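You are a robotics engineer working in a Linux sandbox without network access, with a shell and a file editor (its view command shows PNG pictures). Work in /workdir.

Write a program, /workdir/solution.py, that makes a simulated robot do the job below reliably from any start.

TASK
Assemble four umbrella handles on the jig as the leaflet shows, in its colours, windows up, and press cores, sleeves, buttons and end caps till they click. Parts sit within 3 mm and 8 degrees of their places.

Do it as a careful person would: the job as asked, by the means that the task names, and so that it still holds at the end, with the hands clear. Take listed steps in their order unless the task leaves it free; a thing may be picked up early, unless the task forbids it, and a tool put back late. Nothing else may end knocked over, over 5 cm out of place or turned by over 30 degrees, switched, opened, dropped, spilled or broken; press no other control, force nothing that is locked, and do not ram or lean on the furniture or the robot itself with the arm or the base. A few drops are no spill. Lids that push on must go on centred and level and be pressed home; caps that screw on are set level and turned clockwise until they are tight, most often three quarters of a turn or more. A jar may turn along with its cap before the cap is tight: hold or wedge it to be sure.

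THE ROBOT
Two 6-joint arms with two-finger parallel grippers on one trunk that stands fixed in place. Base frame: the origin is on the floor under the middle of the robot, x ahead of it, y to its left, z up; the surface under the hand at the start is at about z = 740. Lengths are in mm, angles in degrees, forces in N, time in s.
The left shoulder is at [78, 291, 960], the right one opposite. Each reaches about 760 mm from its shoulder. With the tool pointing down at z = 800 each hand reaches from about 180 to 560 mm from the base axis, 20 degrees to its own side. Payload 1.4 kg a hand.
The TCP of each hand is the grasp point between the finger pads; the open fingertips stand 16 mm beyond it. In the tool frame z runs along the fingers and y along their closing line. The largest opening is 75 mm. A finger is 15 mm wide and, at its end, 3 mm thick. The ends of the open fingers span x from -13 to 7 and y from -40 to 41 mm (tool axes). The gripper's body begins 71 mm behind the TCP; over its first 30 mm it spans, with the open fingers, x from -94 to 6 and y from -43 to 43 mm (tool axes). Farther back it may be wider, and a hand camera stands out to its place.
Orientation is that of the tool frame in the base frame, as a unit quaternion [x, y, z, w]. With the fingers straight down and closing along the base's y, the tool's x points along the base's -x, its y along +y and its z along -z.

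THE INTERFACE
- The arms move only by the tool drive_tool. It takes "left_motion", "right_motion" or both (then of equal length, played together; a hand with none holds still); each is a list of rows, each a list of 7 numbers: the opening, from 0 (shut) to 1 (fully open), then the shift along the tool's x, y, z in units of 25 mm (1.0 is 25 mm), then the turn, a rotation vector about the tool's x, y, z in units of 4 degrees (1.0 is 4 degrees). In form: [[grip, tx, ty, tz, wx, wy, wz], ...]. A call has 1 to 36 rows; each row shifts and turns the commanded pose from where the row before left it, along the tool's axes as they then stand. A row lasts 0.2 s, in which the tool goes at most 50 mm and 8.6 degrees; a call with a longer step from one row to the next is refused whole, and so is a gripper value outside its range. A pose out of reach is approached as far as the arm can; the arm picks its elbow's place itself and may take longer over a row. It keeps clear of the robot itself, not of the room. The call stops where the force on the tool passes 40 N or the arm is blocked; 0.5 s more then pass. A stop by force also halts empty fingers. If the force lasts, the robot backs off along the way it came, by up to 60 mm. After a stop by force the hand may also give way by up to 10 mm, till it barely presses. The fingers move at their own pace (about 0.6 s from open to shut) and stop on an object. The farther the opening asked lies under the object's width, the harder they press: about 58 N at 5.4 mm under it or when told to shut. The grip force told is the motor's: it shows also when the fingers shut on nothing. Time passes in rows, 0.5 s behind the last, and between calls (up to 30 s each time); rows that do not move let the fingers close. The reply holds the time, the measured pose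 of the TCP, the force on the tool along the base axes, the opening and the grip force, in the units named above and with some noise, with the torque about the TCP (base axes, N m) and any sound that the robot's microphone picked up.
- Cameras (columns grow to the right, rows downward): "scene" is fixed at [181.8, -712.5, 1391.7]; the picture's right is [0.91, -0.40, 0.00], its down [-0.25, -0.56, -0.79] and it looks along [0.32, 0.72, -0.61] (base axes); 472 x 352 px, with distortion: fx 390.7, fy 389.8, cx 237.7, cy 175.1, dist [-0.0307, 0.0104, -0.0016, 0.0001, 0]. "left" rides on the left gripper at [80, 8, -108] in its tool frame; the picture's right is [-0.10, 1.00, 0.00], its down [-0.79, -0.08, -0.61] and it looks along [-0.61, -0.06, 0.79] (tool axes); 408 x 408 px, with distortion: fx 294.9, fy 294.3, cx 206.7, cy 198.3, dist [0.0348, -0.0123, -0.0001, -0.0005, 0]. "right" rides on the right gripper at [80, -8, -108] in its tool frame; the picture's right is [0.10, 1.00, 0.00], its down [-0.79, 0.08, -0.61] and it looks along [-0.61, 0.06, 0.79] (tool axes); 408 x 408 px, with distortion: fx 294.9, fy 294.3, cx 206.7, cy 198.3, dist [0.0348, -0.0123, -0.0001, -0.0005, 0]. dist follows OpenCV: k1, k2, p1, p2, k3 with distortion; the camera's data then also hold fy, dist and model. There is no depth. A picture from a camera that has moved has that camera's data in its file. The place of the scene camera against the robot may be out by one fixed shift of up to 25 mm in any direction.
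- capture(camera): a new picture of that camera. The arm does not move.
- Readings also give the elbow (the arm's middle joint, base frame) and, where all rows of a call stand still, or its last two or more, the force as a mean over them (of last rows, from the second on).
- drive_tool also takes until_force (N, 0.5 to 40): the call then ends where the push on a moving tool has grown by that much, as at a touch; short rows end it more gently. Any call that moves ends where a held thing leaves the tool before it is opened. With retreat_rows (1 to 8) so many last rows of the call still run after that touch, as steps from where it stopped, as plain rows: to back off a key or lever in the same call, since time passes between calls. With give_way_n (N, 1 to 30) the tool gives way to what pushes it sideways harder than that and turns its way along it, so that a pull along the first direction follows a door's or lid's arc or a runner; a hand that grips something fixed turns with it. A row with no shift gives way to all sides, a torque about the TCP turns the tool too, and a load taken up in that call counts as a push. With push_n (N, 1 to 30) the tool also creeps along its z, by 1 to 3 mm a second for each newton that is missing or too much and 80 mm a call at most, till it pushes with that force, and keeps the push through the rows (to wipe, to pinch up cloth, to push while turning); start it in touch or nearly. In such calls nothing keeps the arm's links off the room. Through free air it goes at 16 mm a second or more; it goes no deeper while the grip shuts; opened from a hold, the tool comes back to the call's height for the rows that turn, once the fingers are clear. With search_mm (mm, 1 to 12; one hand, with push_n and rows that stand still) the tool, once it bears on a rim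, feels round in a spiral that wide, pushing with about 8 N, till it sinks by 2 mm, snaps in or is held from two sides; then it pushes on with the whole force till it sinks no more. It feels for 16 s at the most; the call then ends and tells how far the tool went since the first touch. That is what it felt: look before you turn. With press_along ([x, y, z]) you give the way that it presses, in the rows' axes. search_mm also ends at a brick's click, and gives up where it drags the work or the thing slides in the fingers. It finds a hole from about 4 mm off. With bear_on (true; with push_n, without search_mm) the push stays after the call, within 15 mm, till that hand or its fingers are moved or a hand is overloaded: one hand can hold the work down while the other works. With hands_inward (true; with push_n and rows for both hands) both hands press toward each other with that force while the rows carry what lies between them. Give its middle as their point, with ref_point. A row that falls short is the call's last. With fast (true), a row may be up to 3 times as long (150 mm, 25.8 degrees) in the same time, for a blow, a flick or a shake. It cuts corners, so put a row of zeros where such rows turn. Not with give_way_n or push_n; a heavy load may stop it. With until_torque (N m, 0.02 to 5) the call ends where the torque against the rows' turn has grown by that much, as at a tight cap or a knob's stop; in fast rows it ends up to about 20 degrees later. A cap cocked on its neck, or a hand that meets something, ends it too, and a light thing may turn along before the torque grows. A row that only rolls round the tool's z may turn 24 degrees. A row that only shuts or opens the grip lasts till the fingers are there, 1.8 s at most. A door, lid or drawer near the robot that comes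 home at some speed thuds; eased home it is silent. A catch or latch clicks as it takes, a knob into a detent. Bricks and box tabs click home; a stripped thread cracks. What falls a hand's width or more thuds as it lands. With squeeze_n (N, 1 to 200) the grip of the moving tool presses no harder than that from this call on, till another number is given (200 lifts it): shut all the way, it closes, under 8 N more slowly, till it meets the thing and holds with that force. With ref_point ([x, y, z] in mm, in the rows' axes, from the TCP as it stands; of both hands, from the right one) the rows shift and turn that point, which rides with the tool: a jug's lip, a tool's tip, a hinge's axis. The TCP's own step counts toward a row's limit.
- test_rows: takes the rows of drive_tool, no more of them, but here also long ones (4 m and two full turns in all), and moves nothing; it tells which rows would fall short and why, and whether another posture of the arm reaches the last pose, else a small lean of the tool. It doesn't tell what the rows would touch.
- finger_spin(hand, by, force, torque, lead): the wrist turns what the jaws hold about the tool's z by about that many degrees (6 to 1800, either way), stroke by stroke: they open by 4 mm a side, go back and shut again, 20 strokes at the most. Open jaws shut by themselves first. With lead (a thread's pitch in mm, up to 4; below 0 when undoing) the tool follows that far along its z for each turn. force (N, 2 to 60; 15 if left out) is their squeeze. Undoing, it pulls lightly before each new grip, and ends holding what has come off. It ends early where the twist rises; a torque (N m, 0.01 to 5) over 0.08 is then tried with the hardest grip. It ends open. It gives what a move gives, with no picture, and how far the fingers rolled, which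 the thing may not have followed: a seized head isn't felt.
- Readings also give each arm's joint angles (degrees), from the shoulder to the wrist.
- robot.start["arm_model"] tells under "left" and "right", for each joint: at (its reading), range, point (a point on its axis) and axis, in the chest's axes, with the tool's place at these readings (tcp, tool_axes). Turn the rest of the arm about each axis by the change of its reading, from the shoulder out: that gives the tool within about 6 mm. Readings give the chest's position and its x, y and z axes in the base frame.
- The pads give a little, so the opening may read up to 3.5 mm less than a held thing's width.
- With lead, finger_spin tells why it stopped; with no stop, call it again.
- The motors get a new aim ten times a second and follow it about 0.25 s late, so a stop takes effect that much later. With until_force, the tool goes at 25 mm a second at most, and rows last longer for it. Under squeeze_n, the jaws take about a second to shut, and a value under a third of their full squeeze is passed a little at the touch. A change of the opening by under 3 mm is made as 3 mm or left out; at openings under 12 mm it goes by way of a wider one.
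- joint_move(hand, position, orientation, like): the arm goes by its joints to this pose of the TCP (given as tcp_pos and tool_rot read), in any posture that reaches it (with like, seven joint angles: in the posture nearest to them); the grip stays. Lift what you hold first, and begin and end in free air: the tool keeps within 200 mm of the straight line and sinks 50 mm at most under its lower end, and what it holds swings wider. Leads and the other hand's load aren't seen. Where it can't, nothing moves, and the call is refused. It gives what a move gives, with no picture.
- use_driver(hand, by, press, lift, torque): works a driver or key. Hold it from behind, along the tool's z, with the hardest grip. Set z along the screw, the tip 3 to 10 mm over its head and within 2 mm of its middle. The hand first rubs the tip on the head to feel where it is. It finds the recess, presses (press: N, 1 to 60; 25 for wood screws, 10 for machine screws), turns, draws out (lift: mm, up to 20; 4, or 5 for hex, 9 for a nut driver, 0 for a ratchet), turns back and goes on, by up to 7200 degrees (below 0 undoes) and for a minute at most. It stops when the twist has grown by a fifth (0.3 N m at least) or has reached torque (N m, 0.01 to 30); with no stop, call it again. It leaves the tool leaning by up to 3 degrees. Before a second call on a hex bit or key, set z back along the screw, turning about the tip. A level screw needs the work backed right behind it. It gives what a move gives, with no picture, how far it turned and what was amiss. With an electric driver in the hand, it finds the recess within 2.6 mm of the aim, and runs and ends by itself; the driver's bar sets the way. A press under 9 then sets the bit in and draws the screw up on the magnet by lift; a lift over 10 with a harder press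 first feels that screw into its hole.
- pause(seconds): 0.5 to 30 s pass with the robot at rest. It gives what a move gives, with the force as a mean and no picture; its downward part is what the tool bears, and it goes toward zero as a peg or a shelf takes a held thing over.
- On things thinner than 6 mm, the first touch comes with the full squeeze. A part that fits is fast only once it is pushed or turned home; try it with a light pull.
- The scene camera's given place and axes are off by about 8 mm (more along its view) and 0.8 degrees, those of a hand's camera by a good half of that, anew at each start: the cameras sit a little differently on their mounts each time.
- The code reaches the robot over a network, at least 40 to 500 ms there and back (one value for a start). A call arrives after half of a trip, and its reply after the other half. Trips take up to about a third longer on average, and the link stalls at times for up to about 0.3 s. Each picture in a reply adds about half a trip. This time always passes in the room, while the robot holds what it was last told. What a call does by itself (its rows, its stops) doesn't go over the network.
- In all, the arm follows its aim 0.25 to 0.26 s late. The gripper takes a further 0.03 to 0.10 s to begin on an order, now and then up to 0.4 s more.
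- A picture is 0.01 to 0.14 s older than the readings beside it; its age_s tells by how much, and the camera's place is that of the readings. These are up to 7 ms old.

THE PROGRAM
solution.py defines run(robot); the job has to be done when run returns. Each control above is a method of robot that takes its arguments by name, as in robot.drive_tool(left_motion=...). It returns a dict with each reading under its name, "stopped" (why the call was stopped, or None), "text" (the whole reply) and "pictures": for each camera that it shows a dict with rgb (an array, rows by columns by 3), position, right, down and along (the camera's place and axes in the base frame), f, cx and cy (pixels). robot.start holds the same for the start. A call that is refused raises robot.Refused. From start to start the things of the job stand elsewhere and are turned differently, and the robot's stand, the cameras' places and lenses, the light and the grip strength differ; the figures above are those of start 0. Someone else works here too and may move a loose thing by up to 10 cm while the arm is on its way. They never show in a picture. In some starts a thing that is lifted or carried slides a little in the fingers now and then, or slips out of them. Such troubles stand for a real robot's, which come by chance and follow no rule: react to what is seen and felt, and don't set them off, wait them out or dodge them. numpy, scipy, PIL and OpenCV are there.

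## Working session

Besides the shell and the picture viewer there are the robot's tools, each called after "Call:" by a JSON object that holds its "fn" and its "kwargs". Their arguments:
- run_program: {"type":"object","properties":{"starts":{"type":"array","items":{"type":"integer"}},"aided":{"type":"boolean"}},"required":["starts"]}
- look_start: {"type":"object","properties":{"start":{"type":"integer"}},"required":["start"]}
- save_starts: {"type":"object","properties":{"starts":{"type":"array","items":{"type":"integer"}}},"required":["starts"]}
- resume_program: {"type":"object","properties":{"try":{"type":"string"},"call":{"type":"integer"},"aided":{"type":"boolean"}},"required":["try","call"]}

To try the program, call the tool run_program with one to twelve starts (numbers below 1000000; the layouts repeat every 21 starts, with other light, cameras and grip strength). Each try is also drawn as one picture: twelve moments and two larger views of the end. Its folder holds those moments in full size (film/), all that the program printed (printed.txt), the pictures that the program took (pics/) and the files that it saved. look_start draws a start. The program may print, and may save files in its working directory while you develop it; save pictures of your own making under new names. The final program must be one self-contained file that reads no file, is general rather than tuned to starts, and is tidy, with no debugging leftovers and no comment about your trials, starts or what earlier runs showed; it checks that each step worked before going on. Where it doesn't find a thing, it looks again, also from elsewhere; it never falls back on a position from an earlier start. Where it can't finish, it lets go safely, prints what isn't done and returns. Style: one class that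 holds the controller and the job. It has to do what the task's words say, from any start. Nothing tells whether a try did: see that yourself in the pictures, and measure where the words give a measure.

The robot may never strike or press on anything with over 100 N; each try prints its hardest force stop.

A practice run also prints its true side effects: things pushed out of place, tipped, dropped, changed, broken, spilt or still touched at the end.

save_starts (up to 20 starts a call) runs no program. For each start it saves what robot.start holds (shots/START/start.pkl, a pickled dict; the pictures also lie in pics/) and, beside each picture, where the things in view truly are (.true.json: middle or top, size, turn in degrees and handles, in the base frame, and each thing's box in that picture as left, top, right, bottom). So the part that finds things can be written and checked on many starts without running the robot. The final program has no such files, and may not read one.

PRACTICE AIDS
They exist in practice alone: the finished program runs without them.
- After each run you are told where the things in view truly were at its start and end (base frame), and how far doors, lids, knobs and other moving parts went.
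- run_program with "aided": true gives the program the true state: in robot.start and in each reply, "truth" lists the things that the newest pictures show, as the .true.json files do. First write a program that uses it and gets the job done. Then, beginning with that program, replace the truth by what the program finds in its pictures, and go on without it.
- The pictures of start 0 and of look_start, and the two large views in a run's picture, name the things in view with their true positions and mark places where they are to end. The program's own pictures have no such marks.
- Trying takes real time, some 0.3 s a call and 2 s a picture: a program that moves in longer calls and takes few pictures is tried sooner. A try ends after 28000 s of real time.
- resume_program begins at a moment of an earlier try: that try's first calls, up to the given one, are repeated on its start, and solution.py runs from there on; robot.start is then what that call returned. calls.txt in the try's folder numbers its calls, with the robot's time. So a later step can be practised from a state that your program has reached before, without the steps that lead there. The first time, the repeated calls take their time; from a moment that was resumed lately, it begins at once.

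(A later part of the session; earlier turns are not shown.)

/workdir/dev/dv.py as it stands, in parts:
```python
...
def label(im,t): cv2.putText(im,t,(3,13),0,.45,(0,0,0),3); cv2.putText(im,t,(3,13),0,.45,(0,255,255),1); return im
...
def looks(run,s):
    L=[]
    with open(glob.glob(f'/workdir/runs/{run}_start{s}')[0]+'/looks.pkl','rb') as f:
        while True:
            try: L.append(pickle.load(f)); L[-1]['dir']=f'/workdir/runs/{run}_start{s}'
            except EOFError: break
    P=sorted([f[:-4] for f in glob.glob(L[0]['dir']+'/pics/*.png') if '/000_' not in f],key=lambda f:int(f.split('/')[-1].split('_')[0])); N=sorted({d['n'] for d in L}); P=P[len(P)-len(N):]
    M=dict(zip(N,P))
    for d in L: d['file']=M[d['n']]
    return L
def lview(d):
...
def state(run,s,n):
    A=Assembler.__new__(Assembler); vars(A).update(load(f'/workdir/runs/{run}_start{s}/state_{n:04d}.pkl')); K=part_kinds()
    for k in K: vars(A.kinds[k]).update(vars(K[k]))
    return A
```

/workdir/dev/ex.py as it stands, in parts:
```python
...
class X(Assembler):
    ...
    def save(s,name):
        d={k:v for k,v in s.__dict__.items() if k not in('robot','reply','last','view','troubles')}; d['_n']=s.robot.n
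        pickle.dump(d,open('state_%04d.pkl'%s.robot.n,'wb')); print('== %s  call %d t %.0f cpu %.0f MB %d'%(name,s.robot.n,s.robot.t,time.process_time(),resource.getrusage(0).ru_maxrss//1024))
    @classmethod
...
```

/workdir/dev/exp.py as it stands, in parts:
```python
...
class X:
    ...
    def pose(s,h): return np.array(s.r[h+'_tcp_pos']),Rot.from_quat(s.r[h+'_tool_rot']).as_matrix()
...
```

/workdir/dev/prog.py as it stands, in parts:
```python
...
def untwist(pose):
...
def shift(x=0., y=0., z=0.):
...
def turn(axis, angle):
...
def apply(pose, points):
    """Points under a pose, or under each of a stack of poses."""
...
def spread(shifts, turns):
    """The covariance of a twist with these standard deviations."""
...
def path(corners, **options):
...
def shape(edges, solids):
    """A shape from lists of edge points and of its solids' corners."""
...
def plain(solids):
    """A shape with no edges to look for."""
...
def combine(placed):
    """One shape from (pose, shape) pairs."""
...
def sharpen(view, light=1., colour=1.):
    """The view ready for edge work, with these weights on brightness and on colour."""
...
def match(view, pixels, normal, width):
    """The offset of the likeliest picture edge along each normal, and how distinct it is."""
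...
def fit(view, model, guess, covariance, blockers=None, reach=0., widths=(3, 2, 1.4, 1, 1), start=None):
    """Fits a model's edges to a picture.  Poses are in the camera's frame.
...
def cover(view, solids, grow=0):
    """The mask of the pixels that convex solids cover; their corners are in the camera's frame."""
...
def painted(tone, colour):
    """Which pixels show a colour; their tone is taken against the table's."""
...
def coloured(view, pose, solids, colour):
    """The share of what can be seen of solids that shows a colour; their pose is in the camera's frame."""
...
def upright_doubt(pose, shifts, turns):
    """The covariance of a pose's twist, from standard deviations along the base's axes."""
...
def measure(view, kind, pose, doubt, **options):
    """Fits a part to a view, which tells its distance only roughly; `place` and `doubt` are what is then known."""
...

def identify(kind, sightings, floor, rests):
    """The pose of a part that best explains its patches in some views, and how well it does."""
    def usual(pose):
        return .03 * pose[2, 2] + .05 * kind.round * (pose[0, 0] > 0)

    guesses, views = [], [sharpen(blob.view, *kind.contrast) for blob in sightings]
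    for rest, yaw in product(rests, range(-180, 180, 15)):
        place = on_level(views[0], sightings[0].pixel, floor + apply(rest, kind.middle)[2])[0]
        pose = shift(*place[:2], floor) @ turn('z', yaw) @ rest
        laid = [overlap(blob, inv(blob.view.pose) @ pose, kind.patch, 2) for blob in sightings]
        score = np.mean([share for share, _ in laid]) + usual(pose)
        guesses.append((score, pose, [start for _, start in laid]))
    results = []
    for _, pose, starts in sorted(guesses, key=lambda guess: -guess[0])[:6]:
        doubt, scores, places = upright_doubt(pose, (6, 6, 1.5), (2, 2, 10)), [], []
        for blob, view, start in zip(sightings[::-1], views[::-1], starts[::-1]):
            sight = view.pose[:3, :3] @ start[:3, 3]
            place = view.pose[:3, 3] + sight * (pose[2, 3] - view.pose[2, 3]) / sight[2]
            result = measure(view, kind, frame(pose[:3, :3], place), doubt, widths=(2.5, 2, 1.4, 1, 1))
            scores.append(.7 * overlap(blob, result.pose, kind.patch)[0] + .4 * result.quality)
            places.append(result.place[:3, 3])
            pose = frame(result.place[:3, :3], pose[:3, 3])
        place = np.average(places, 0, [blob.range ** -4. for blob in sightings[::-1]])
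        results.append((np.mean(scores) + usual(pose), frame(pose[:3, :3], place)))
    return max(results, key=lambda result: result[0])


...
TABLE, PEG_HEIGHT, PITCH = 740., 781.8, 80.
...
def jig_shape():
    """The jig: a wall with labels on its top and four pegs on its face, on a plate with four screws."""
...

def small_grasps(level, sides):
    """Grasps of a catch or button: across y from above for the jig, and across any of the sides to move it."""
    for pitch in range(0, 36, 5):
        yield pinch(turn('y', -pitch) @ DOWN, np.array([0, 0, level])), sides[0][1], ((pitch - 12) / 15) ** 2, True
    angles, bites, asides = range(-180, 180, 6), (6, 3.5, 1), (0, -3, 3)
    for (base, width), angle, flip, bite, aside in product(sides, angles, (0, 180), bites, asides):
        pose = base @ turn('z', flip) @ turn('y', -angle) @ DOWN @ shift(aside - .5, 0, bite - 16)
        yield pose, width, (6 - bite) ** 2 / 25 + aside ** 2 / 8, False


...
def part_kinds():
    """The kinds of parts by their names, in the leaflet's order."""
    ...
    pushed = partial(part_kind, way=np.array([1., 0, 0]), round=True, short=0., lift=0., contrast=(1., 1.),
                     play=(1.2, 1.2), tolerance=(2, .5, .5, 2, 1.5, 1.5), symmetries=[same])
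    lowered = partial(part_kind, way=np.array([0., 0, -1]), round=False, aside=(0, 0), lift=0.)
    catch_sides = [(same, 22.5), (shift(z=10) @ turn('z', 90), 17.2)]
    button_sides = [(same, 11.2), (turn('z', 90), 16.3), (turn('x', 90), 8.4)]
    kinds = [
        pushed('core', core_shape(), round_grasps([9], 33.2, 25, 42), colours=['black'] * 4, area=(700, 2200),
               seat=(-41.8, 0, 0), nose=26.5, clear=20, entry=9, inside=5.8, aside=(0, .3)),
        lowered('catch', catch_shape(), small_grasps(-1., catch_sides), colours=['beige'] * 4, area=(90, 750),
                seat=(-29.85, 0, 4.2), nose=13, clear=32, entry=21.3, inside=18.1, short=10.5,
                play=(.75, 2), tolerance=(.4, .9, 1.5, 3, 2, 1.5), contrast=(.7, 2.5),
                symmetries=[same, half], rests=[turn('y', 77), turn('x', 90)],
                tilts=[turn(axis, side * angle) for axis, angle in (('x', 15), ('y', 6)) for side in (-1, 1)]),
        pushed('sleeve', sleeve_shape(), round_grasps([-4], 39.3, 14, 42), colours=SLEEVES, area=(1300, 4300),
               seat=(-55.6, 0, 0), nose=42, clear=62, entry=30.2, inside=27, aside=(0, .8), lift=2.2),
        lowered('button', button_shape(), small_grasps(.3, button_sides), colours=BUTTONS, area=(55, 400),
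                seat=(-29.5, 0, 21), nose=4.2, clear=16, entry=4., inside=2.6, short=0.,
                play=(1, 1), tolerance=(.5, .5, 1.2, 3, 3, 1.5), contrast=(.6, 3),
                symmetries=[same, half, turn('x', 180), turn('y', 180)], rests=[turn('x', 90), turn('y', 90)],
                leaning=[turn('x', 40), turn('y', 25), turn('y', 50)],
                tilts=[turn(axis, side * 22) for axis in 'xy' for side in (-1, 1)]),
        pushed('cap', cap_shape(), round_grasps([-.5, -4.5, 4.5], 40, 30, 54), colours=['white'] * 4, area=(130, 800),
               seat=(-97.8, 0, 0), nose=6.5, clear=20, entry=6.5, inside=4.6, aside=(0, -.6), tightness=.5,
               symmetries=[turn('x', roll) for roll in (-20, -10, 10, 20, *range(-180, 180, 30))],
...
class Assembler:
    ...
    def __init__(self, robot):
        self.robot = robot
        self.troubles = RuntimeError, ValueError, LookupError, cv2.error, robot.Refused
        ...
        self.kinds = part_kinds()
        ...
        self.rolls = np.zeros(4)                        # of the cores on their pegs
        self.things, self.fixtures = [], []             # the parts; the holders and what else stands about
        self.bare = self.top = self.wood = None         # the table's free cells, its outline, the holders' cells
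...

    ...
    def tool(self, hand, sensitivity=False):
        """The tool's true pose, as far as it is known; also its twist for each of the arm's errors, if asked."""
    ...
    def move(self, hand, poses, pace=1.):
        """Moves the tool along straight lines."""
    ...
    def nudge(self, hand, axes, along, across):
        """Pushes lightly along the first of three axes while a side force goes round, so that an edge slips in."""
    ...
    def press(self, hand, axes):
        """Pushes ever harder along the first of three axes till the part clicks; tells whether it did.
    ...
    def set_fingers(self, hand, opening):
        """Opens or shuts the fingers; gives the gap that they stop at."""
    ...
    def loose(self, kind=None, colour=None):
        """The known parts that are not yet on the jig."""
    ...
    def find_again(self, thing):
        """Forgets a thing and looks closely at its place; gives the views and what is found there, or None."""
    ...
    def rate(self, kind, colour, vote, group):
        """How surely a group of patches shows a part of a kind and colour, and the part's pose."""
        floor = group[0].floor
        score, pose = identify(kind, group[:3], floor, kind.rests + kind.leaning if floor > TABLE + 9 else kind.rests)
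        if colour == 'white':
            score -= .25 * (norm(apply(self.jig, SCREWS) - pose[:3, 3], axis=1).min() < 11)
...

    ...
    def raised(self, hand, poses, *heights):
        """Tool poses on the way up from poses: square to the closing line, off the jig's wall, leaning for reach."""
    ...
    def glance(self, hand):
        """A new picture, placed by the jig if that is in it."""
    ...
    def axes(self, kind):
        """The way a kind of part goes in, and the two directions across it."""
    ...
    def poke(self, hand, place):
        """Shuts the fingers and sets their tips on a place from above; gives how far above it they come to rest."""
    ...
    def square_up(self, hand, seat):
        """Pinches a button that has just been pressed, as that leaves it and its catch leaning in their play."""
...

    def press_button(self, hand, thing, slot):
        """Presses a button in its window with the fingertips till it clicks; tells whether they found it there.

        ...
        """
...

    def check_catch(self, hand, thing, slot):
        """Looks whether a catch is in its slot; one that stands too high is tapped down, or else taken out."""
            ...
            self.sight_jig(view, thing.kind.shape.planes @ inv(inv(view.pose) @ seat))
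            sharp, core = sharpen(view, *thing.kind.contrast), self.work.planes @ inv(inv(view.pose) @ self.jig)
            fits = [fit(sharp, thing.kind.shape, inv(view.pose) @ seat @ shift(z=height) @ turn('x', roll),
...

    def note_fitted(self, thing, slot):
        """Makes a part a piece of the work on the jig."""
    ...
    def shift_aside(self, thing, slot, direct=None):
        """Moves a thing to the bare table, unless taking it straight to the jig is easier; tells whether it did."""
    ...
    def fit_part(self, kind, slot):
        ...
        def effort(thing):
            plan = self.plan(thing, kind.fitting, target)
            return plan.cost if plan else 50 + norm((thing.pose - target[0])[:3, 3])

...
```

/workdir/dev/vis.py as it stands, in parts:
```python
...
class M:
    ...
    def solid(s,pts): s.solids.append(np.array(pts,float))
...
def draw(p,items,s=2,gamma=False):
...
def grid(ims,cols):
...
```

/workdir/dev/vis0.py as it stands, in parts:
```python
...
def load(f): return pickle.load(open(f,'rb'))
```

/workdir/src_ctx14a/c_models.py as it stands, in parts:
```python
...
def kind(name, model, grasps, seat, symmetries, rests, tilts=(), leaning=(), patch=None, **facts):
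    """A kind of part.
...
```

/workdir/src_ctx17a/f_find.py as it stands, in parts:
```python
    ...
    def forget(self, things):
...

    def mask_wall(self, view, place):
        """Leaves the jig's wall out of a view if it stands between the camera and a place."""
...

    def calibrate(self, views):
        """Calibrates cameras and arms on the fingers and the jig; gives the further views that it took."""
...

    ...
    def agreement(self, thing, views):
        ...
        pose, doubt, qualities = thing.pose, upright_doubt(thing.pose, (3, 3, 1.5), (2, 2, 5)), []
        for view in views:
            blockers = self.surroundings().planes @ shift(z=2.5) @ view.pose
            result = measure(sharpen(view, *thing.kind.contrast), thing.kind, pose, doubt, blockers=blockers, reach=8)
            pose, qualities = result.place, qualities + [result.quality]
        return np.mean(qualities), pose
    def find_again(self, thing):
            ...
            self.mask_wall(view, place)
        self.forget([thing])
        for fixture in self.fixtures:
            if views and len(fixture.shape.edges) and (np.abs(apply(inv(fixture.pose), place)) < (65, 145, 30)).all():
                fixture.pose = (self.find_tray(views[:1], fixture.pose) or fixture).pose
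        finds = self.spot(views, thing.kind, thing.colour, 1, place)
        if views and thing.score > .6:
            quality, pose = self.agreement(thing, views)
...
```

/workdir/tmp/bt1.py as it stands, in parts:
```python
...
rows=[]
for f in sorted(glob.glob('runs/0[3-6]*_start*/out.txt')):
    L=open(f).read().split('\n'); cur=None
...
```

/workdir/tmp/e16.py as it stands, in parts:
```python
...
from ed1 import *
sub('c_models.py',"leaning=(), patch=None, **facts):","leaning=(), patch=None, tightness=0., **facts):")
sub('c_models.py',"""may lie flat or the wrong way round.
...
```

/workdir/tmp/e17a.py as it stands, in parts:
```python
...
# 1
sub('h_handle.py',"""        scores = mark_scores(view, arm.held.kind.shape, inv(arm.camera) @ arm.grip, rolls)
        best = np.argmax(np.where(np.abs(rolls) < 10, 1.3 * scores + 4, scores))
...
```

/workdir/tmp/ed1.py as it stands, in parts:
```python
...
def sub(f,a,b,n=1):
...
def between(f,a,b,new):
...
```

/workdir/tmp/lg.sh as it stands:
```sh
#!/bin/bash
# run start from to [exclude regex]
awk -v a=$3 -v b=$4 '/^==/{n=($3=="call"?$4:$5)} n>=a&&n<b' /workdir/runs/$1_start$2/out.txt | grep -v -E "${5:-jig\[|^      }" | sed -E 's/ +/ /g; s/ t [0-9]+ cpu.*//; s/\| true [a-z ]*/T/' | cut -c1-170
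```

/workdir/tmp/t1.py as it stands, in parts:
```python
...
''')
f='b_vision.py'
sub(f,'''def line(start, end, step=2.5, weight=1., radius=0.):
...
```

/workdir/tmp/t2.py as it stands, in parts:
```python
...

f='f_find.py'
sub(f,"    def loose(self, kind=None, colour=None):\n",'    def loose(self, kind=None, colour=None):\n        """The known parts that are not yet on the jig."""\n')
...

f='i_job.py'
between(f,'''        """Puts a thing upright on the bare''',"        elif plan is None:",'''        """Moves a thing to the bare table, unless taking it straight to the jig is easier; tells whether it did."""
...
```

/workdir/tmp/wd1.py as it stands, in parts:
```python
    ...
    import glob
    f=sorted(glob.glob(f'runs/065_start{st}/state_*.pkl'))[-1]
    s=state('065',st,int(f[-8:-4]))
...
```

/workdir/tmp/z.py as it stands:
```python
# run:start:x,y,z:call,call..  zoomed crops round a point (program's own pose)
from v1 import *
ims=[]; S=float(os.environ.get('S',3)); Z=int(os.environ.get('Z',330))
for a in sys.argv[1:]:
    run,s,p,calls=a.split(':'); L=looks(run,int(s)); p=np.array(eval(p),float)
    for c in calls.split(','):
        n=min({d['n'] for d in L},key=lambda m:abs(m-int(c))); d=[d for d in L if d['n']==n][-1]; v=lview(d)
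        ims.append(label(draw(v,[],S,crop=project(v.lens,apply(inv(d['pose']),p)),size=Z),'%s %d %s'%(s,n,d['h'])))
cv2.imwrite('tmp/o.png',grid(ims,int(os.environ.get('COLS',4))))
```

```bash
cd /workdir && bash tmp/lg.sh 065 648 890 958 'jig\[|^      ' | head -50; bash tmp/lg.sh 065 648 1657 1725 'jig\[|^      |settle' | head -40
```

```text
== button 1 call 890
 inspect[890+5] white button (576 -370 744) yaw -32 tilt 2 s0.87 -> (578 -372 744) yaw -32 tilt 2 s0.81 T(572 -374 744) yaw -33.0 tilt 0
 pick[895] right cost 3.2 w 11.2 open 25.2 [ -5.3 0. 16.8 0. -35. 0. ] tool [ -9. -32. -32.]
 locate[897] button True [-3.57 -3.82 0.23 -0.13 3.38 -0.2 ] T(572 -374 744) yaw -33.0 tilt 0
 locate[899] button True [-0.17 -0.67 -0.86 -0.04 0.21 0.65] T(572 -374 744) yaw -33.0 tilt 0
 locate[901] button True [ 0.88 1.99 -0.82 -0.91 -1.24 1.46] T(572 -374 744) yaw -33.0 tilt 0
 floor -0.37
 settle 0.84 in 3 
 grip[908] gap 10.1 Q 0.79 [ 0.61 -0.47 0. 0.03 0.7 0.24] 
 mount[908]
 grip[910] gap 10.1 Q 0.71 [-1.1 0.05 0.31 0.07 -1.71 -0.07] 
 grip[912] gap 10.1 Q 0.38 [-1.19 0.16 -0.26 -0.01 -1.71 -0.15] 
 slide 7.4 (-12.1 0.7) r[ 0.1 -0.1 -0.1] -> 3.3 (-11.7 1.8) r[ 0.1 -0.3 0.3]
 touch -0.70
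 slide 3.9 (-12.2 1.8) r[ 0.1 -0.3 0.3] -> 9.1 (-11.4 1.2) r[ 0.1 -0.3 0.3]
 grip[917] gap 10.1 Q 0.53 [-0.02 -0.18 -0. -0.02 -0.62 0.18] 
 settle 5.98 in 4 [ 1.5 2.28 2.88 0.45 -1.01 0.14]
 grip[922] gap 10.1 Q 0.58 [ 0.01 -0.21 0.03 0.05 -0.27 0.38] 
 settle 7.10 in 4 [-1.52 -2.52 -4.75 -0.76 -0.57 -0.28]
 slide 10.8 (1.6 2.5) r[0.8 0.6 0.3] -> 1.7 (-0.5 0.9) r[0.6 0.6 0.2]
 nudge (2.2, 1.3) 2.4 (-3.2 -0.2) r[0.1 0.9 0.3]
 entered[928] [0. 0.]
 settle 0.51 in 1 
 poke [ 2.09 1.47 -0.55] T(489 111 805) yaw -3.0 tilt 20 at [495.26 111.05 808.13]
 nudge (4, 2) 
 [946] REPLY stopped in row 1 (right hand): the arm was blocked (hand on something outside); the commanded pose is now the measured one
 press[947] False of 42.0 [-0.12 -0.14 -1.62]
 settle 2.97 in 3 [-3.65 0.76 -3.02 -0.29 -0.75 0.37]
 poke [ 3.32 1.99 -8.52] T(488 109 805) yaw -6.0 tilt 23 at [495.24 111.03 808.14]
 BUTTON[931] False None
 MOUNTED button 1 clicks 9
== button 2 call 1657
 inspect[1657+4] black button (460 -315 760) yaw -92 tilt 124 s0.71 -> (459 -318 761) yaw 1 tilt 132 s0.82 T(459 -317 754) yaw -12.0 tilt 0
 stage? black button (459 -318 761) yaw 1 tilt 132 s0.82 direct right 9.2
 pick[1661] right cost 9.2 w 11.2 open 25.2 [ -5.3 0. 16.8 0. -35. 0. ] tool [-1. 13. 2.]
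 locate[1663] button True [ 3.72 -0.57 3.42 3.69 -0.51 -3.15] T(459 -317 754) yaw -12.0 tilt 0
 locate[1665] button True [ 1.41 -0.16 -0.25 -0.24 -0.11 0.26] T(459 -317 754) yaw -12.0 tilt 0
 locate[1667] button True [ 1.68 -0.46 0.74 -0.57 -0.03 -0.01] T(459 -317 754) yaw -12.0 tilt 0
 floor -4.75
 grip[1676] gap 10.5 Q 0.39 [ 0.36 -0.22 -0.4 0.03 -0.4 0.15] 
 mount[1676]
 grip[1678] gap 10.5 Q 0.62 [-0.15 -0.09 -0.96 0.18 -0.05 0.13] 
 grip[1680] gap 10.5 Q 0.52 [-0.15 -0.07 -0.49 0.21 -0.06 0.07] 
 slide 6.0 (-14.2 1.6) r[-0.3 -0.1 0.3] -> 4.9 (-15.1 2.3) r[-1. -0.8 0.6]
 touch 0.93
 slide 4.2 (-14.5 2.3) r[-1. -0.8 0.6] -> 14.2 (-12.2 3.2) r[-0.7 -1.2 0.6]
 grip[1685] gap 10.5 Q 0.40 [-0.03 -0.04 -0.06 0.12 -0.15 0.05] 
 grip[1690] gap 10.5 Q 0.47 [-0.01 -0.06 -0.02 0.03 -0.06 0.12] 
 slide 5.2 (-0.2 -0.2) r[ 0.5 0.5 -0.1] -> 1.3 (-0.2 -0.7) r[ 0.5 0.3 -0.1]
 nudge (2.2, 1.3) 1.5 (0.2 -0.2) r[ 0.6 0.2 -0.2]
 entered[1695] [0. 0.]
 poke [ 0.72 0.54 -0.48] T(495 29 805) yaw 2.0 tilt 14 at [495.59 31.23 808.05]
 nudge (4, 2) 
 press[1716] False of 42.0 [-1.47 0.25 0.55]
 poke [-0.37 -1.34 -8.32] | no truth near at [495.59 31.24 808.05]
 BUTTON[1698] False None
 MOUNTED button 2 clicks 9
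```

```bash
cd /workdir && cat > tmp/bc3.py <<'EOF'
from v1 import *
from multiprocessing import Pool
rows=pickle.load(open('tmp/bc.pkl','rb')); K=part_kinds(); kind=K['button']
def job(row):
    run,st,slot,d,T=row
    view=lview(d); seat=d['jig']@shift(-29.5,PEGS[slot],21); sharp=sharpen(view,*kind.contrast); G=inv(view.pose)@seat
    work=combine([(np.eye(4),jig_shape()),(shift(-55.6,PEGS[slot]),K['sleeve'].shape)]).planes@inv(inv(view.pose)@d['jig'])
    a=max((fit(sharp,kind.shape,G@shift(z=z),spread([1,.8,1],[3,3,3]),work,reach=3) for z in (.5,2)),key=lambda f:f.quality)
    H=[shift(z=2)@turn(ax,an) for ax in 'xy' for an in (-17,17)]+[shift(z=-2.5)@turn('z',yaw)@rest for yaw in (0,45,90,135) for rest in kind.rests]
    F=[fit(sharp,kind.shape,G@h,upright_doubt(h,[4,3,.8],7),work,reach=16) for h in H]
    b=max(F,key=lambda f:f.quality*f.support**.3)
    return np.r_[a.quality,a.support,coloured(view,a.pose@shift(z=1.5),kind.patch,BUTTONS[slot]),b.quality,b.support,coloured(view,b.pose,kind.patch,BUTTONS[slot]),untwist(inv(G)@a.pose),untwist(inv(G)@b.pose)]
with Pool(2) as p: R=np.array(p.map(job,rows))
pickle.dump(R,open('tmp/bc3.pkl','wb'))
EOF
cat > tmp/bc4.py <<'EOF'
from v1 import *
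rows=pickle.load(open('tmp/bc.pkl','rb')); R=pickle.load(open('tmp/bc3.pkl','rb'))
print(len(rows), rows[0][4])
def show(i):
    r,x=rows[i],R[i]; print(r[0],r[1],r[2],r[3]['n'],r[4] and (np.round(r[4][0]).astype(int).tolist(),*r[4][1:]),x[:6],np.round(x[12:]).astype(int))
for i in np.argsort(R[:,0]-R[:,3])[:22]: show(i)
print('truly askew')
for i,r in enumerate(rows):
    if r[4] and (8<r[4][2]<172): show(i)
EOF
time python tmp/bc3.py; python tmp/bc4.py | head -50
```

```text
306 (array([0.28, 0.69, 0.35]), -180.0, 178)
032 69 1 735 ([-2, 1, 1], 179.0, 4) [ 0.44 26.31  0.88  0.73 55.85  0.03] [ -2 -10   4  80   0   0]
065 648 1 932 ([-6, 0, 2], -3.0, 20) [ 0.4  26.15  0.79  0.68 42.53  0.9 ] [-6  1  2  4 19 -2]
065 648 1 950 ([-7, -2, 2], -6.0, 23) [ 0.38 20.73  0.93  0.62 36.94  0.89] [-7 -2  2  6 22  0]
028 63 1 964 ([-1, 0, 1], -180.0, 2) [ 0.33 21.73  0.93  0.56 35.94  0.94] [-1 -1  2 -8  0  2]
065 643 2 824 ([1, 1, 1], 0.0, 0) [ 0.39 31.51  0.53  0.59 36.04  0.53] [-2  0  2  9 -8 -2]
065 641 1 779 None [ 0.45 24.58  0.83  0.63 33.99  0.84] [  0  -1   1 -12  -8  91]
041 89 1 763 ([1, 0, 1], 0.0, 1) [ 0.47 36.17  0.97  0.64 50.86  0.91] [-6  1  7  0 97  0]
041 94 2 958 ([0, 1, 1], 180.0, 1) [ 0.42 31.76  0.66  0.58 38.49  0.58] [-1  0  2 10 -6 -3]
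032 93 3 2078 ([-1, 0, 1], -180.0, 0) [ 0.5  36.33  0.81  0.65 44.52  0.82] [-2  1  2  8  0 -1]
065 648 1 965 ([-7, -2, 2], -4.0, 23) [ 0.46 21.65  0.75  0.61 43.77  0.94] [-6 -1  2  4 19 -5]
048 218 1 865 ([-1, -2, 1], 0.0, 1) [ 0.51 32.43  0.91  0.66 44.65  0.89] [-2 -1  2  6 -1  2]
041 130 2 995 ([0, 0, 1], -180.0, 3) [ 0.44 26.21  0.58  0.57 41.94  0.59] [-1  1  2  9  4  0]
028 77 1 1008 ([-1, -1, 1], 179.0, 3) [ 0.45 24.88  0.96  0.59 35.99  0.94] [-1 -1  2 -9  0  1]
048 211 2 948 ([1, 0, 2], 0.0, 1) [ 0.43 30.83  0.57  0.57 32.5   0.59] [ 0  1  5  7 89  0]
028 81 2 852 ([-2, -1, 1], 2.0, 0) [ 0.45 28.67  0.58  0.58 35.98  0.56] [ -3  -1   2 -10   4   3]
057 50019 2 1239 ([-1, -1, 1], 1.0, 3) [ 0.46 30.38  0.59  0.59 40.82  0.54] [-2  1  2  7  3 -1]
048 213 3 964 ([-1, -1, 1], 180.0, 0) [ 0.64 38.48  0.85  0.77 49.16  0.86] [-2 -1  2  7 -2  0]
031 79 3 933 ([-1, 0, 1], 0.0, 1) [ 0.55 38.02  0.82  0.67 41.73  0.8 ] [-3  0  2  9  1 -1]
040 79 2 898 ([0, 0, 1], -179.0, 2) [ 0.51 36.24  0.57  0.63 37.23  0.59] [-3 -1  5 -4 91  0]
065 637 2 868 ([-1, 0, 1], 0.0, 5) [ 0.61 41.87  0.59  0.73 57.45  0.6 ] [-1 -1  2 -5  3 -1]
065 638 1 1948 ([-1, 1, 1], 0.0, 5) [ 0.57 34.15  0.99  0.69 43.43  0.92] [-3  1  3 -3 -1  0]
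028 63 2 1282 ([-1, -1, 1], 0.0, 1) [ 0.49 34.46  0.54  0.6  42.76  0.55] [-1 -1  2 -6  6  0]
truly askew
048 218 0 802 ([1, -3, 2], 177.0, 14) [ 0.72 45.99  0.92  0.78 43.62  0.96] [  1  -2   2   3 -10  -3]
065 648 1 932 ([-6, 0, 2], -3.0, 20) [ 0.4  26.15  0.79  0.68 42.53  0.9 ] [-6  1  2  4 19 -2]
065 648 1 950 ([-7, -2, 2], -6.0, 23) [ 0.38 20.73  0.93  0.62 36.94  0.89] [-7 -2  2  6 22  0]
065 648 1 965 ([-7, -2, 2], -4.0, 23) [ 0.46 21.65  0.75  0.61 43.77  0.94] [-6 -1  2  4 19 -5]
065 648 2 1699 ([-1, -2, 2], 2.0, 14) [ 0.6  39.03  0.75  0.58 42.6   0.65] [ -1  -1   2  -3 -14   4]
real	0m20.640s
user	0m38.472s
sys	0m0.400s
```

```bash
cd /workdir && cat runs/0{4,5,6}*_start*/out.txt 2>/dev/null | grep "^   floor" | awk '{print $2}' > tmp/fl.txt; python -c "
import numpy as np
x=np.loadtxt('tmp/fl.txt'); print(len(x), (x==0).sum(), np.percentile(x,[0,1,2,5,25,50,75,95,98,99,100]))"; grep -h -A4 "inspect.*button" runs/0{4,5,6}*_start*/out.txt | grep -E "inspect.*button" | sed -E 's/.*-> //' | awk '$7>14 && $7<76 || $7>104 && $7<166' | cut -c1-120 | head -40
```

```text
174 3 [-4.75   -3.0798 -2.7508 -2.1935 -0.43    0.465   1.1075  2.518   2.8708
  3.0421  3.49  ]
(460 -313 761) yaw -10 tilt 47 s0.68 | true black button (459 -317 754) yaw -12.0 tilt 0
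(485 -345 758) yaw -179 tilt 50 s0.89 | true red button (484 -346 758) yaw 1.0 tilt 50
(488 -345 758) yaw 6 tilt 51 s0.89 | true red button (486 -345 759) yaw 8.0 tilt 53
(465 -301 758) yaw -17 tilt 42 s0.65 | true black button (464 -301 754) yaw -16.0 tilt 0
(465 -299 756) yaw -12 tilt 40 s0.72 | true black button (464 -301 754) yaw -14.0 tilt 0
(464 -301 756) yaw -12 tilt 39 s0.77 | true black button (464 -301 754) yaw -14.0 tilt 0
(465 -303 755) yaw -15 tilt 41 s0.71 | true black button (464 -301 754) yaw -14.0 tilt 0
(466 -299 755) yaw -14 tilt 40 s0.75 | true black button (464 -301 754) yaw -14.0 tilt 0
(464 -299 757) yaw -15 tilt 23 s0.72 | true black button (464 -301 754) yaw -14.0 tilt 0
(464 -302 755) yaw -11 tilt 39 s0.73 | true black button (464 -301 754) yaw -14.0 tilt 0
(461 -316 757) yaw -10 tilt 41 s0.75 | true black button (459 -317 754) yaw -12.0 tilt 0
NONE | true white button (511 114 752) yaw 4.0 tilt 0
NONE | true white button (511 114 752) yaw 4.0 tilt 0
NONE | true black button (336 58 744) yaw 0.0 tilt 0
NONE | true white button (511 114 752) yaw 4.0 tilt 0
NONE | true white button (511 114 752) yaw 4.0 tilt 0
NONE | true white button (511 114 752) yaw 4.0 tilt 0
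NONE | true white button (511 114 752) yaw 4.0 tilt 0
NONE | true white button (512 113 752) yaw 4.0 tilt 0
NONE | true white button (512 113 752) yaw 4.0 tilt 0
NONE | true white button (512 113 752) yaw 4.0 tilt 0
NONE | true white button (490 109 807) yaw 89.0 tilt 90
NONE | true white button (490 109 807) yaw 89.0 tilt 90
(460 -318 762) yaw -9 tilt 48 s0.75 | true black button (459 -317 754) yaw -12.0 tilt 0
(459 -320 763) yaw 59 tilt 51 s0.77 | true black button (459 -317 754) yaw -12.0 tilt 0
(460 -315 760) yaw -92 tilt 124 s0.71 | true black button (459 -317 754) yaw -12.0 tilt 0
(459 -318 761) yaw 1 tilt 132 s0.82 | true black button (459 -317 754) yaw -12.0 tilt 0
NONE | true black button (495 15 752) yaw 131.0 tilt 0
```

```bash
cd /workdir && grep -l "true black button (464 -301 754)\|true black button (459 -317 754)" runs/0{3,4,5,6}*_start*/out.txt | while read f; do echo $f $(grep -E "inspect.* black button" $f | sed -E 's/.*inspect\[([0-9+]*)\].*-> (NONE|.*tilt [0-9]+) s.*/\1:\2/; s/\(.*\) yaw [-0-9]* tilt //' | cut -c1-14| head -8); done; S=4 Z=300 COLS=4 python tmp/z.py 065:648:459,-317,754:1613,1615,1617,1619,1621,1633,1635,1657
```

```text
runs/041_start102/out.txt 871+4:47
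runs/048_start228/out.txt 1103+5:4 1125+4:42 1146+4:40 1154+4:39 1162+4:41 1180+4:40 1198+4:23 1219+4:39
runs/057_start50019/out.txt 1177+5:41 1196+4:2
runs/065_start648/out.txt 1610+5:48 1631+4:51 1649+4:124 1657+4:132 inspect[1735 inspect[1801 inspect[1866 inspect[2143
```

View /workdir/tmp/o.png

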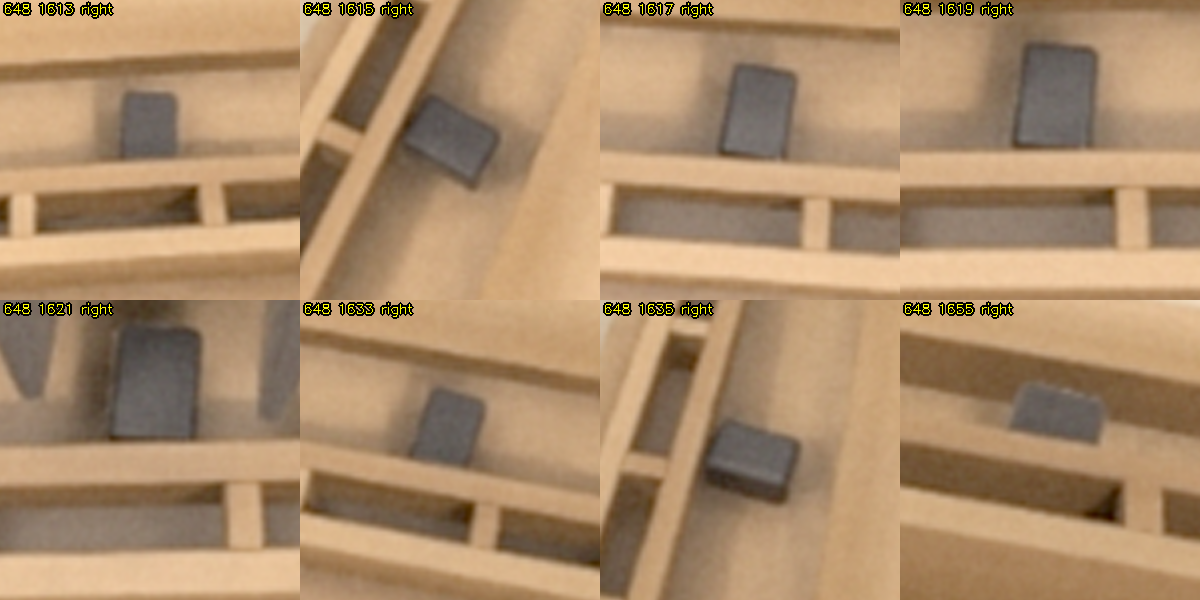

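```bash
cd /workdir && cat > tmp/tr1.py <<'EOF'
from v1 import *
import re
cases=[]
for f in sorted(glob.glob('runs/0[3-6]*_start*/out.txt')):
    run,st=re.match(r'runs/(\d+)_start(\d+)',f).groups(); L=None
    if not os.path.exists(f.replace('out.txt','looks.pkl')) or not os.path.isdir(f.replace('out.txt','pics')): continue
    states=sorted(int(x[-8:-4]) for x in glob.glob(f.replace('out.txt','state_*.pkl')))
    for l in open(f):
        m=re.match(r'  inspect\[(\d+)\+(\d+)\] (\w+) (button|catch) \((\S+) (\S+) (\S+)\).*-> (.*) \| true (?:\w+ )?(?:button|catch) \((\S+) (\S+) (\S+)\) yaw (\S+) tilt (\S+)',l)
        if not m: continue
        n,k=int(m[1]),int(m[2]); T=np.array([float(m[i]) for i in (9,10,11)])
        if n not in states: continue
        try: d=load(f.replace('out.txt','state_%04d.pkl'%n))
        except Exception: continue
        tr=[x for x in d['fixtures'] if hasattr(x,'shape') and len(x.shape.edges) and (np.abs(apply(inv(x.pose),T))<(50,130,30)).all()]
        if not tr: continue
        L=L or looks(run,int(st)); V=[x for x in L if n<x['n']<=n+k]; ns=sorted({x['n'] for x in V})[:2]
        cases.append((run,int(st),n,m[3],m[4],np.array([float(m[i]) for i in (5,6,7)]),T,float(m[12]),float(m[13]),[[x for x in V if x['n']==q][-1] for q in ns]))
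pickle.dump(cases,open('tmp/tr1.pkl','wb')); print(len(cases),sum(c[4]=='button' for c in cases))
EOF
cat > tmp/tr2.py <<'EOF'
from v1 import *
from multiprocessing import Pool
cases=[c for c in load('tmp/tr1.pkl') if c[4] in sys.argv[2:]]
def job(c):
    run,st,n,col,kn,P,T,yaw,tilt,V=c
    try:
        A=state(run,st,n); th=min(A.loose(kn,col),key=lambda t:norm(t.pose[:3,3]-P))
        A.look_at=lambda *a,**k:[lview(d) for d in V]
        _,f=A.find_again(th)
    except Exception as e: return np.full(6,np.nan)
    if f is None: return np.r_[99,99,99,99,99,0]
    t=np.degrees(np.arccos(np.clip(abs(f.pose[2,2]),0,1))); y=np.degrees(np.arctan2(f.pose[1,0],f.pose[0,0]))
    return np.r_[f.pose[:3,3]-T,(y-yaw+90)%180-90,t-min(tilt,180-tilt),f.score]
with Pool(2) as p: R=np.array(p.map(job,cases))
pickle.dump(R,open('tmp/tr2_%s.pkl'%sys.argv[1],'wb'))
ok=~np.isnan(R[:,0]); bad=ok&((np.abs(R[:,4])>14)|(np.abs(R[:,3])>14)|(norm(R[:,:3],axis=1)>10))
print(len(R),ok.sum(),'bad',bad.sum(),'score',np.percentile(R[ok&~bad,5],[0,10,50]))
for c,r,b in zip(cases,R,bad):
    if b: print(*c[:5],c[6],c[8],np.round(r[:5]).astype(int),'%.2f'%r[5])
EOF
sed -i 's/^    return A$/    vars(A).setdefault("rolls",np.zeros(4))\n    for t in A.things: vars(t).setdefault("berth",0)\n    return A/' dev/dv.py; python tmp/tr1.py; time python tmp/tr2.py old button
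```

```text
27 27
27 27 bad 13 score [0.73 0.79 0.92]
041 102 871 black button [ 459. -317.  754.] 0.0 [ 1  4  7  2 47] 0.68
048 228 1125 black button [ 464. -301.  754.] 0.0 [ 1  0  4 -1 42] 0.65
048 228 1146 black button [ 464. -301.  754.] 0.0 [ 1  2  2  2 40] 0.72
048 228 1154 black button [ 464. -301.  754.] 0.0 [ 0  0  2  2 39] 0.77
048 228 1162 black button [ 464. -301.  754.] 0.0 [ 1 -2  1 -1 41] 0.71
048 228 1180 black button [ 464. -301.  754.] 0.0 [ 2  2  1  0 40] 0.75
048 228 1198 black button [ 464. -301.  754.] 0.0 [ 0  2  3 -1 23] 0.72
048 228 1219 black button [ 464. -301.  754.] 0.0 [ 0 -1  1  3 39] 0.73
057 50019 1177 black button [ 459. -317.  754.] 0.0 [ 2  1  3  2 41] 0.75
065 648 1610 black button [ 459. -317.  754.] 0.0 [ 1 -1  8  3 48] 0.75
065 648 1631 black button [ 459. -317.  754.] 0.0 [ 0 -3  9 71 51] 0.77
065 648 1649 black button [ 459. -317.  754.] 0.0 [  1   2   6 -80  56] 0.71
065 648 1657 black button [ 459. -317.  754.] 0.0 [ 0 -1  7 13 48] 0.82
real	0m12.415s
user	0m20.490s
sys	0m0.744s
```

```bash
cd /workdir && cat > tmp/e17b.py <<'EOF'
import sys; sys.path.insert(0,'tmp')
from ed1 import *
between('f_find.py',"    def mask_wall(","    def calibrate(",'''    def mask_walls(self, view, place):
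        """Leaves the jig's wall and a holder's rails out of a view if they stand between the camera and a place."""
        def screens(pose, solid):
            eye, spot = apply(inv(pose), [view.pose[:3, 3], place])[:, 0]
            return eye < solid[:, 0].max() < spot or spot < solid[:, 0].min() < eye

        if screens(self.jig, self.work.solids[0]):
            view.free = view.free & ~cover(view, [apply(inv(view.pose) @ self.jig, self.work.solids[0])])
        for fixture in self.fixtures:
            rails = [apply(inv(view.pose) @ fixture.pose, rail)
                     for rail in fixture.shape.solids[1:] if screens(fixture.pose, rail)]
            view.free = view.free & ~(cover(view, rails, 4) & painted(view.tone, 'wood'))
            view.blockers = np.vstack([view.blockers, plain(rails).planes])

''')
sub('f_find.py',"""        for view in views:
            self.mask_wall(view, place)
        self.forget([thing])
""","""        self.forget([thing])
""")
sub('f_find.py',"""        finds = self.spot(views, thing.kind, thing.colour, 1, place)
""","""        for view in views:
            self.mask_walls(view, place)
        finds = self.spot(views, thing.kind, thing.colour, 1, place)
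""")
EOF
python tmp/e17b.py && python build.py && python tmp/tr2.py new button
```

```text
27 27 bad 6 score [0.62 0.69 0.89]
048 228 1125 black button [ 464. -301.  754.] 0.0 [ 1  0  4  0 42] 0.50
048 228 1146 black button [ 464. -301.  754.] 0.0 [-2  0  3 -2 39] 0.71
048 228 1162 black button [ 464. -301.  754.] 0.0 [ 1  0  1 -2 41] 0.57
048 228 1180 black button [ 464. -301.  754.] 0.0 [ 1  2  2  0 40] 0.74
048 228 1219 black button [ 464. -301.  754.] 0.0 [ 0 -1  1  3 38] 0.75
057 50019 1177 black button [ 459. -317.  754.] 0.0 [ 0  1  3  5 42] 0.63
```

```bash
cd /workdir && cat > tmp/tr3.py <<'EOF'
from v1 import *
import prog
cases=[c for c in load('tmp/tr1.pkl') if (c[1],c[2]) in eval(sys.argv[1])]; ims=[]
for run,st,n,col,kn,P,T,yaw,tilt,V in cases:
    A=state(run,st,n); th=min(A.loose(kn,col),key=lambda t:norm(t.pose[:3,3]-P)); views=[lview(d) for d in V]
    A.look_at=lambda *a,**k:views
    G=[]; r0=A.rate
    def rate(kind,colour,vote,group):
        if norm(group[0].place-T)<12: G.append(group)
        return r0(kind,colour,vote,group)
    A.rate=rate; _,f=A.find_again(th); g=G[0]; k=th.kind
    print(st,n,len(g),g[0].floor,[round(float(identify(k,g[:3],g[0].floor,[r])[0]),2) for r in k.rests+k.leaning])
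    flat=identify(k,g[:3],g[0].floor,k.rests[:1])[1]
    for v in views:
        sh=sharpen(v,*k.contrast); F=[measure(sh,k,p,upright_doubt(p,(4,4,1.5),(2,2,5)),reach=10) for p in (flat,f.pose)]
        im=draw(v,[(F[0].pose,k.shape,(0,255,0)),(F[1].pose,k.shape,(0,0,255))],6,size=300)
        ims.append(label(im,'%d %d  %.2f %.2f'%(st,v.n,F[0].quality,F[1].quality)))
cv2.imwrite('tmp/o.png',grid(ims,4))
EOF
python tmp/tr3.py "[(228,1125),(228,1146),(228,1162),(228,1180),(228,1219),(50019,1177)]"
```

```text
228 1125 2 753.0 [0.77, 0.7, 0.51, 0.76, 0.71, 0.62]
228 1146 2 750.0 [0.77, 0.72, 0.47, 0.75, 0.74, 0.65]
228 1162 2 750.0 [0.77, 0.74, 0.48, 0.76, 0.72, 0.63]
228 1180 2 750.0 [0.78, 0.74, 0.49, 0.78, 0.7, 0.62]
228 1219 2 750.0 [0.82, 0.75, 0.55, 0.79, 0.76, 0.68]
50019 1177 2 751.0 [0.8, 0.75, 0.55, 0.82, 0.75, 0.71]
```

```bash
cd /workdir && python - <<'EOF'
import sys; sys.path.insert(0,'tmp')
from v1 import *
print([(c[1],c[2],c[8]) for c in load('tmp/tr1.pkl') if 10<c[8]<170])
EOF
python tmp/tr3.py "[(c[1],c[2]) for c in load('tmp/tr1.pkl') if 10<c[8]<170]"; grep -h -E "true [a-z]* button \([0-9]+ -?[0-9]+ 7[56][0-9]\) yaw [-0-9.]+ tilt ([1-7][0-9]|1[0-6][0-9])$" runs/0*_start*/out.txt | sed -E 's/.*true //' | sort | uniq -c | sort -rn | head -20
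```

```text
[(80, 698, 50.0), (227, 703, 50.0), (227, 720, 53.0)]
80 698 2 751.0 [0.84, 0.77, 0.63, 0.81, 0.94, 1.0]
227 703 2 750.0 [0.89, 0.72, 0.73, 0.84, 0.91, 0.98]
227 720 2 749.0 [0.83, 0.73, 0.66, 0.79, 0.88, 0.95]
     16 red button (484 -346 758) yaw 1.0 tilt 50
      4 red button (486 -345 759) yaw 8.0 tilt 53
```

```bash
cd /workdir && cat > tmp/e17c.py <<'EOF'
import sys; sys.path.insert(0,'tmp')
from ed1 import *
sub('f_find.py',"""        floor = group[0].floor
        score, pose = identify(kind, group[:3], floor, kind.rests + kind.leaning if floor > TABLE + 9 else kind.rests)
""","""        score, pose = identify(kind, group[:3], kind.rests)
        if kind.leaning and group[0].floor > TABLE + 8:
            leaning = identify(kind, group[:3], kind.leaning)
            score, pose = leaning if leaning[0] > score + .05 else (score, pose)
""")
sub('b_vision.py',"def identify(kind, sightings, floor, rests):","def identify(kind, sightings, rests):")
sub('b_vision.py',"    guesses, views = [], [sharpen(blob.view, *kind.contrast) for blob in sightings]","    guesses, floor, views = [], sightings[0].floor, [sharpen(blob.view, *kind.contrast) for blob in sightings]")
# 4
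sub('c_models.py','''def small_grasps(level, sides):''','''def small_grasps(level, most_pitch, sides):''')
sub('c_models.py','''    for pitch in range(0, 36, 5):''','''    for pitch in range(0, most_pitch + 1, 5):''')
sub('c_models.py',"small_grasps(-1., catch_sides)","small_grasps(-1., 35, catch_sides)")
sub('c_models.py',"small_grasps(.3, button_sides)","small_grasps(.3, 30, button_sides)")
between('h_handle.py',"    def press_button(","    def check_catch(",'''    def find_button(self, hand, thing, slot):
        """The pose of a button that lies in its window or beside it on the sleeve, or None."""
        view, kind = self.glance(hand), thing.kind
        seat, work = inv(view.pose) @ self.seat(kind, slot), self.work.planes @ inv(self.jig) @ view.pose
        guesses = [shift(z=2) @ turn(axis, tilt) for axis, tilt in product('xy', (-17, 17))]
        guesses += [shift(z=-2.5) @ turn('z', yaw) @ rest for yaw, rest in product(range(0, 180, 45), kind.rests)]
        sharp = sharpen(view, *kind.contrast)
        fits = [fit(sharp, kind.shape, seat @ pose, upright_doubt(pose, (4, 3, .8), 7), work, 16) for pose in guesses]
        for result in sorted(fits, key=lambda option: -option.quality * option.support ** .3):
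            if result.quality > .45 and coloured(view, result.pose, kind.patch, thing.colour) > .45:
                return view.pose @ result.pose
        return None

    def press_button(self, hand, thing, slot):
        """Presses a button in its window with the fingertips till it clicks; tells whether it was on its handle.

        One that won't click is taken off.  Its faces look alike, so only this shows that it lies upside down.
        """
        seat, there = self.seat(thing.kind, slot), True
        for across in (2, 3):
            if there and self.clicks == thing.clicks:
                self.glance(hand)
                there = self.poke(hand, apply(self.seat(thing.kind, slot), (0, 0, 5.5))) > -3.5
                if there:
                    self.nudge(hand, self.axes(thing.kind), 4, across)
                    self.press(hand, self.axes(thing.kind))
                if self.clicks > thing.clicks:
                    self.square_up(hand, self.seat(thing.kind, slot))
                self.move(hand, self.raised(hand, self.tool(hand), 30), .3)
                self.set_fingers(hand, 40)
        if self.clicks > thing.clicks:
            self.note_fitted(thing, slot)
            return True
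        pose = self.find_button(hand, thing, slot)
        if there and (pose is None or norm((pose - seat)[:2, 3]) < 4.5):
            pose, thing.sides = seat @ turn('x', 180), 2
        if pose is None:
            return False
        thing.pose, thing.doubt = pose, spread(1.5, 3)
        return self.shift_aside(thing, slot)

''')
sub('h_handle.py',"self.work.planes @ inv(inv(view.pose) @ self.jig)","self.work.planes @ inv(self.jig) @ view.pose")
sub('i_job.py',"""            plan = self.plan(thing, kind.fitting, target)
            if plan and plan.cost < 4 or""","""            leans = kind.leaning and abs(thing.pose[2, 2]) < .96
            plan = None if leans else self.plan(thing, kind.fitting, target)
            if plan and plan.cost < 4 or""")
EOF
python tmp/e17c.py && python build.py && python tmp/tr2.py new button; grep -n "identify(" dev/*.py | grep -v prog.py | grep -v final_ | head -3
```

```text
27 27 bad 0 score [0.51 0.62 0.82]
dev/fallback_solution.py:499:def identify(kind, sightings, floor, rests):
dev/fallback_solution.py:1510:                score, pose = identify(kind, group[:3], group[0].floor, kind.rests + kind.leaning * int(group[0].floor > TABLE + 9))
```

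```bash
cd /workdir && cat tmp/lane.py | head -30; ls runs/0{25_start36,27_start57,28_start78,32_start99,48_start225}/survey* ; ls runs/0{48,57,65}_*/survey* | wc -l; ls tmp/*.py | tr '\n' ' ' | cut -c1-1500; S=4 Z=300 COLS=4 python tmp/z.py 065:645:511,114,752:75,72,140,142,144,146,148,150
```

```text
from v1 import *
F={0:'041_start105/state_0082',1:'048_start211/state_0081',2:'041_start86/state_0080',3:'048_start213/state_0076',4:'041_start130/state_0077',5:'041_start89/state_0082',6:'048_start216/state_0078',7:'057_start50008/state_0081',8:'048_start218/state_0082',9:'057_start50010/state_0075',10:'048_start220/state_0076',11:'041_start95/state_0078',12:'048_start222/state_0078',13:'041_start97/state_0080',14:'041_start98/state_0080',15:'048_start225/state_0077',16:'048_start226/state_0078',17:'048_start227/state_0082',18:'057_start50019/state_0080',19:'048_start229/state_0078',20:'057_start50021/state_0077'}
def get(k):
    s=Assembler.__new__(Assembler); d=load('runs/%s.pkl'%F[k]); d.pop('_n'); s.__dict__.update(d)
    K=part_kinds()
    for n in K: s.kinds[n].__dict__.update(K[n].__dict__)
    return s
if __name__=='__main__':
  for k in F:
    s=get(k); out=[]
    for name in ('core','sleeve','cap'):
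        kind=s.kinds[name]
        for slot in range(4):
            seats=np.array([s.seat(kind,slot,b) for b in np.linspace(0,kind.clear,8)])
            part=apply(seats,np.vstack(kind.shape.solids))
            g=kind.fitting; n=np.argmin(g.costs+np.abs(g.poses[:,2,1])*9)
            hand=apply(seats@g.poses[n],hand_points(g.widths[n]+17))
            for t in s.loose():
                if t.kind.round and list(s.kinds).index(t.kind.name)>=list(s.kinds).index(name):
                    P=apply(t.pose,np.vstack(t.kind.shape.solids+[t.kind.shape.edges[:,:3]])); sc=combine([(t.pose,t.kind.shape)])
                    def D(p):
                        p=p.reshape(-1,3); return ((np.c_[p,np.ones(len(p))]@sc.planes.transpose(0,2,1)).max(2)).min()
                    a,b=D(part),D(hand)
                    if min(a,b)<22: out.append('%s%d:%s %s %.0f/%.0f'%(name,slot,t.colour,t.kind.name,a,b))
    print(k,np.round(s.jig[:2,3]),'; '.join(out))
runs/025_start36/survey_0073.pkl
runs/025_start36/survey_0911.pkl
runs/025_start36/survey_1349.pkl
runs/025_start36/survey_1465.pkl
runs/025_start36/survey_1524.pkl
runs/025_start36/survey_1581.pkl
runs/025_start36/survey_1638.pkl
runs/025_start36/survey_1698.pkl
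runs/025_start36/survey_1756.pkl
runs/025_start36/survey_1827.pkl
runs/025_start36/survey_1884.pkl
runs/025_start36/survey_1942.pkl
runs/025_start36/survey_2000.pkl
runs/025_start36/survey_2057.pkl
runs/025_start36/survey_2114.pkl
runs/027_start57/survey_0080.pkl
runs/027_start57/survey_0186.pkl
runs/027_start57/survey_0291.pkl
runs/027_start57/survey_1434.pkl
runs/027_start57/survey_1512.pkl
runs/027_start57/survey_1588.pkl
runs/028_start78/survey_0077.pkl
runs/028_start78/survey_0622.pkl
runs/032_start99/survey_0076.pkl
runs/048_start225/survey_0077.pkl
72
tmp/a1.py tmp/a10.py tmp/a11.py tmp/a12.py tmp/a13.py tmp/a14.py tmp/a15.py tmp/a16.py tmp/a2.py tmp/a3.py tmp/a4.py tmp/a5.py tmp/a6.py tmp/a7.py tmp/a8.py tmp/a9.py tmp/b1.py tmp/b2.py tmp/bc1.py tmp/bc2.py tmp/bc3.py tmp/bc4.py tmp/body.py tmp/bt1.py tmp/bt2.py tmp/c1.py tmp/c10.py tmp/c2.py tmp/c3.py tmp/c4.py tmp/c5.py tmp/c6.py tmp/c7.py tmp/c8.py tmp/c9.py tmp/cc1.py tmp/cc2.py tmp/cmp.py tmp/col.py tmp/cr10.py tmp/cr11.py tmp/cr3.py tmp/cr4.py tmp/cr5.py tmp/cr6.py tmp/cr7.py tmp/cr8.py tmp/cr9.py tmp/croll.py tmp/croll2.py tmp/d1.py tmp/d2.py tmp/d3.py tmp/d4.py tmp/d5.py tmp/e.py tmp/e1.py tmp/e10.py tmp/e100.py tmp/e101.py tmp/e102.py tmp/e103.py tmp/e11.py tmp/e12.py tmp/e13.py tmp/e15.py tmp/e16.py tmp/e17a.py tmp/e17b.py tmp/e17c.py tmp/e2.py tmp/e20.py tmp/e21.py tmp/e22.py tmp/e3.py tmp/e30.py tmp/e60.py tmp/e61.py tmp/e62.py tmp/e63.py tmp/ed1.py tmp/ed2.py tmp/ed3.py tmp/ed4.py tmp/ed5.py tmp/ed6.py tmp/ed7.py tmp/f1.py tmp/f10.py tmp/f11.py tmp/f2.py tmp/f3.py tmp/f4.py tmp/f5.py tmp/f6.py tmp/f7.py tmp/f8.py tmp/f9.py tmp/h1.py tmp/i1.py tmp/j1.py tmp/j10.py tmp/j2.py tmp/j3.py tmp/j4.py tmp/j5.py tmp/j6.py tmp/j7.py tmp/j8.py tmp/j9.py tmp/k1.py tmp/k2.py tmp/k3.py tmp/k3b.py tmp/k4.py tmp/k5.py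 tmp/k6.py tmp/l1.py tmp/l2.py tmp/l3.py tmp/l4.py tmp/l5.py tmp/l6.py tmp/l7.py tmp/l8.py tmp/lane.py tmp/lane2.py tmp/last.py tmp/m1.py tmp/m2.py tmp/m3.py tmp/oldprog.py tmp/p0.py tmp/p1.py tmp/p2.py tmp/p3.py tmp/p4.py tmp/p5.py tmp/p6.py tmp/p7.py tmp/r1.py tm
```

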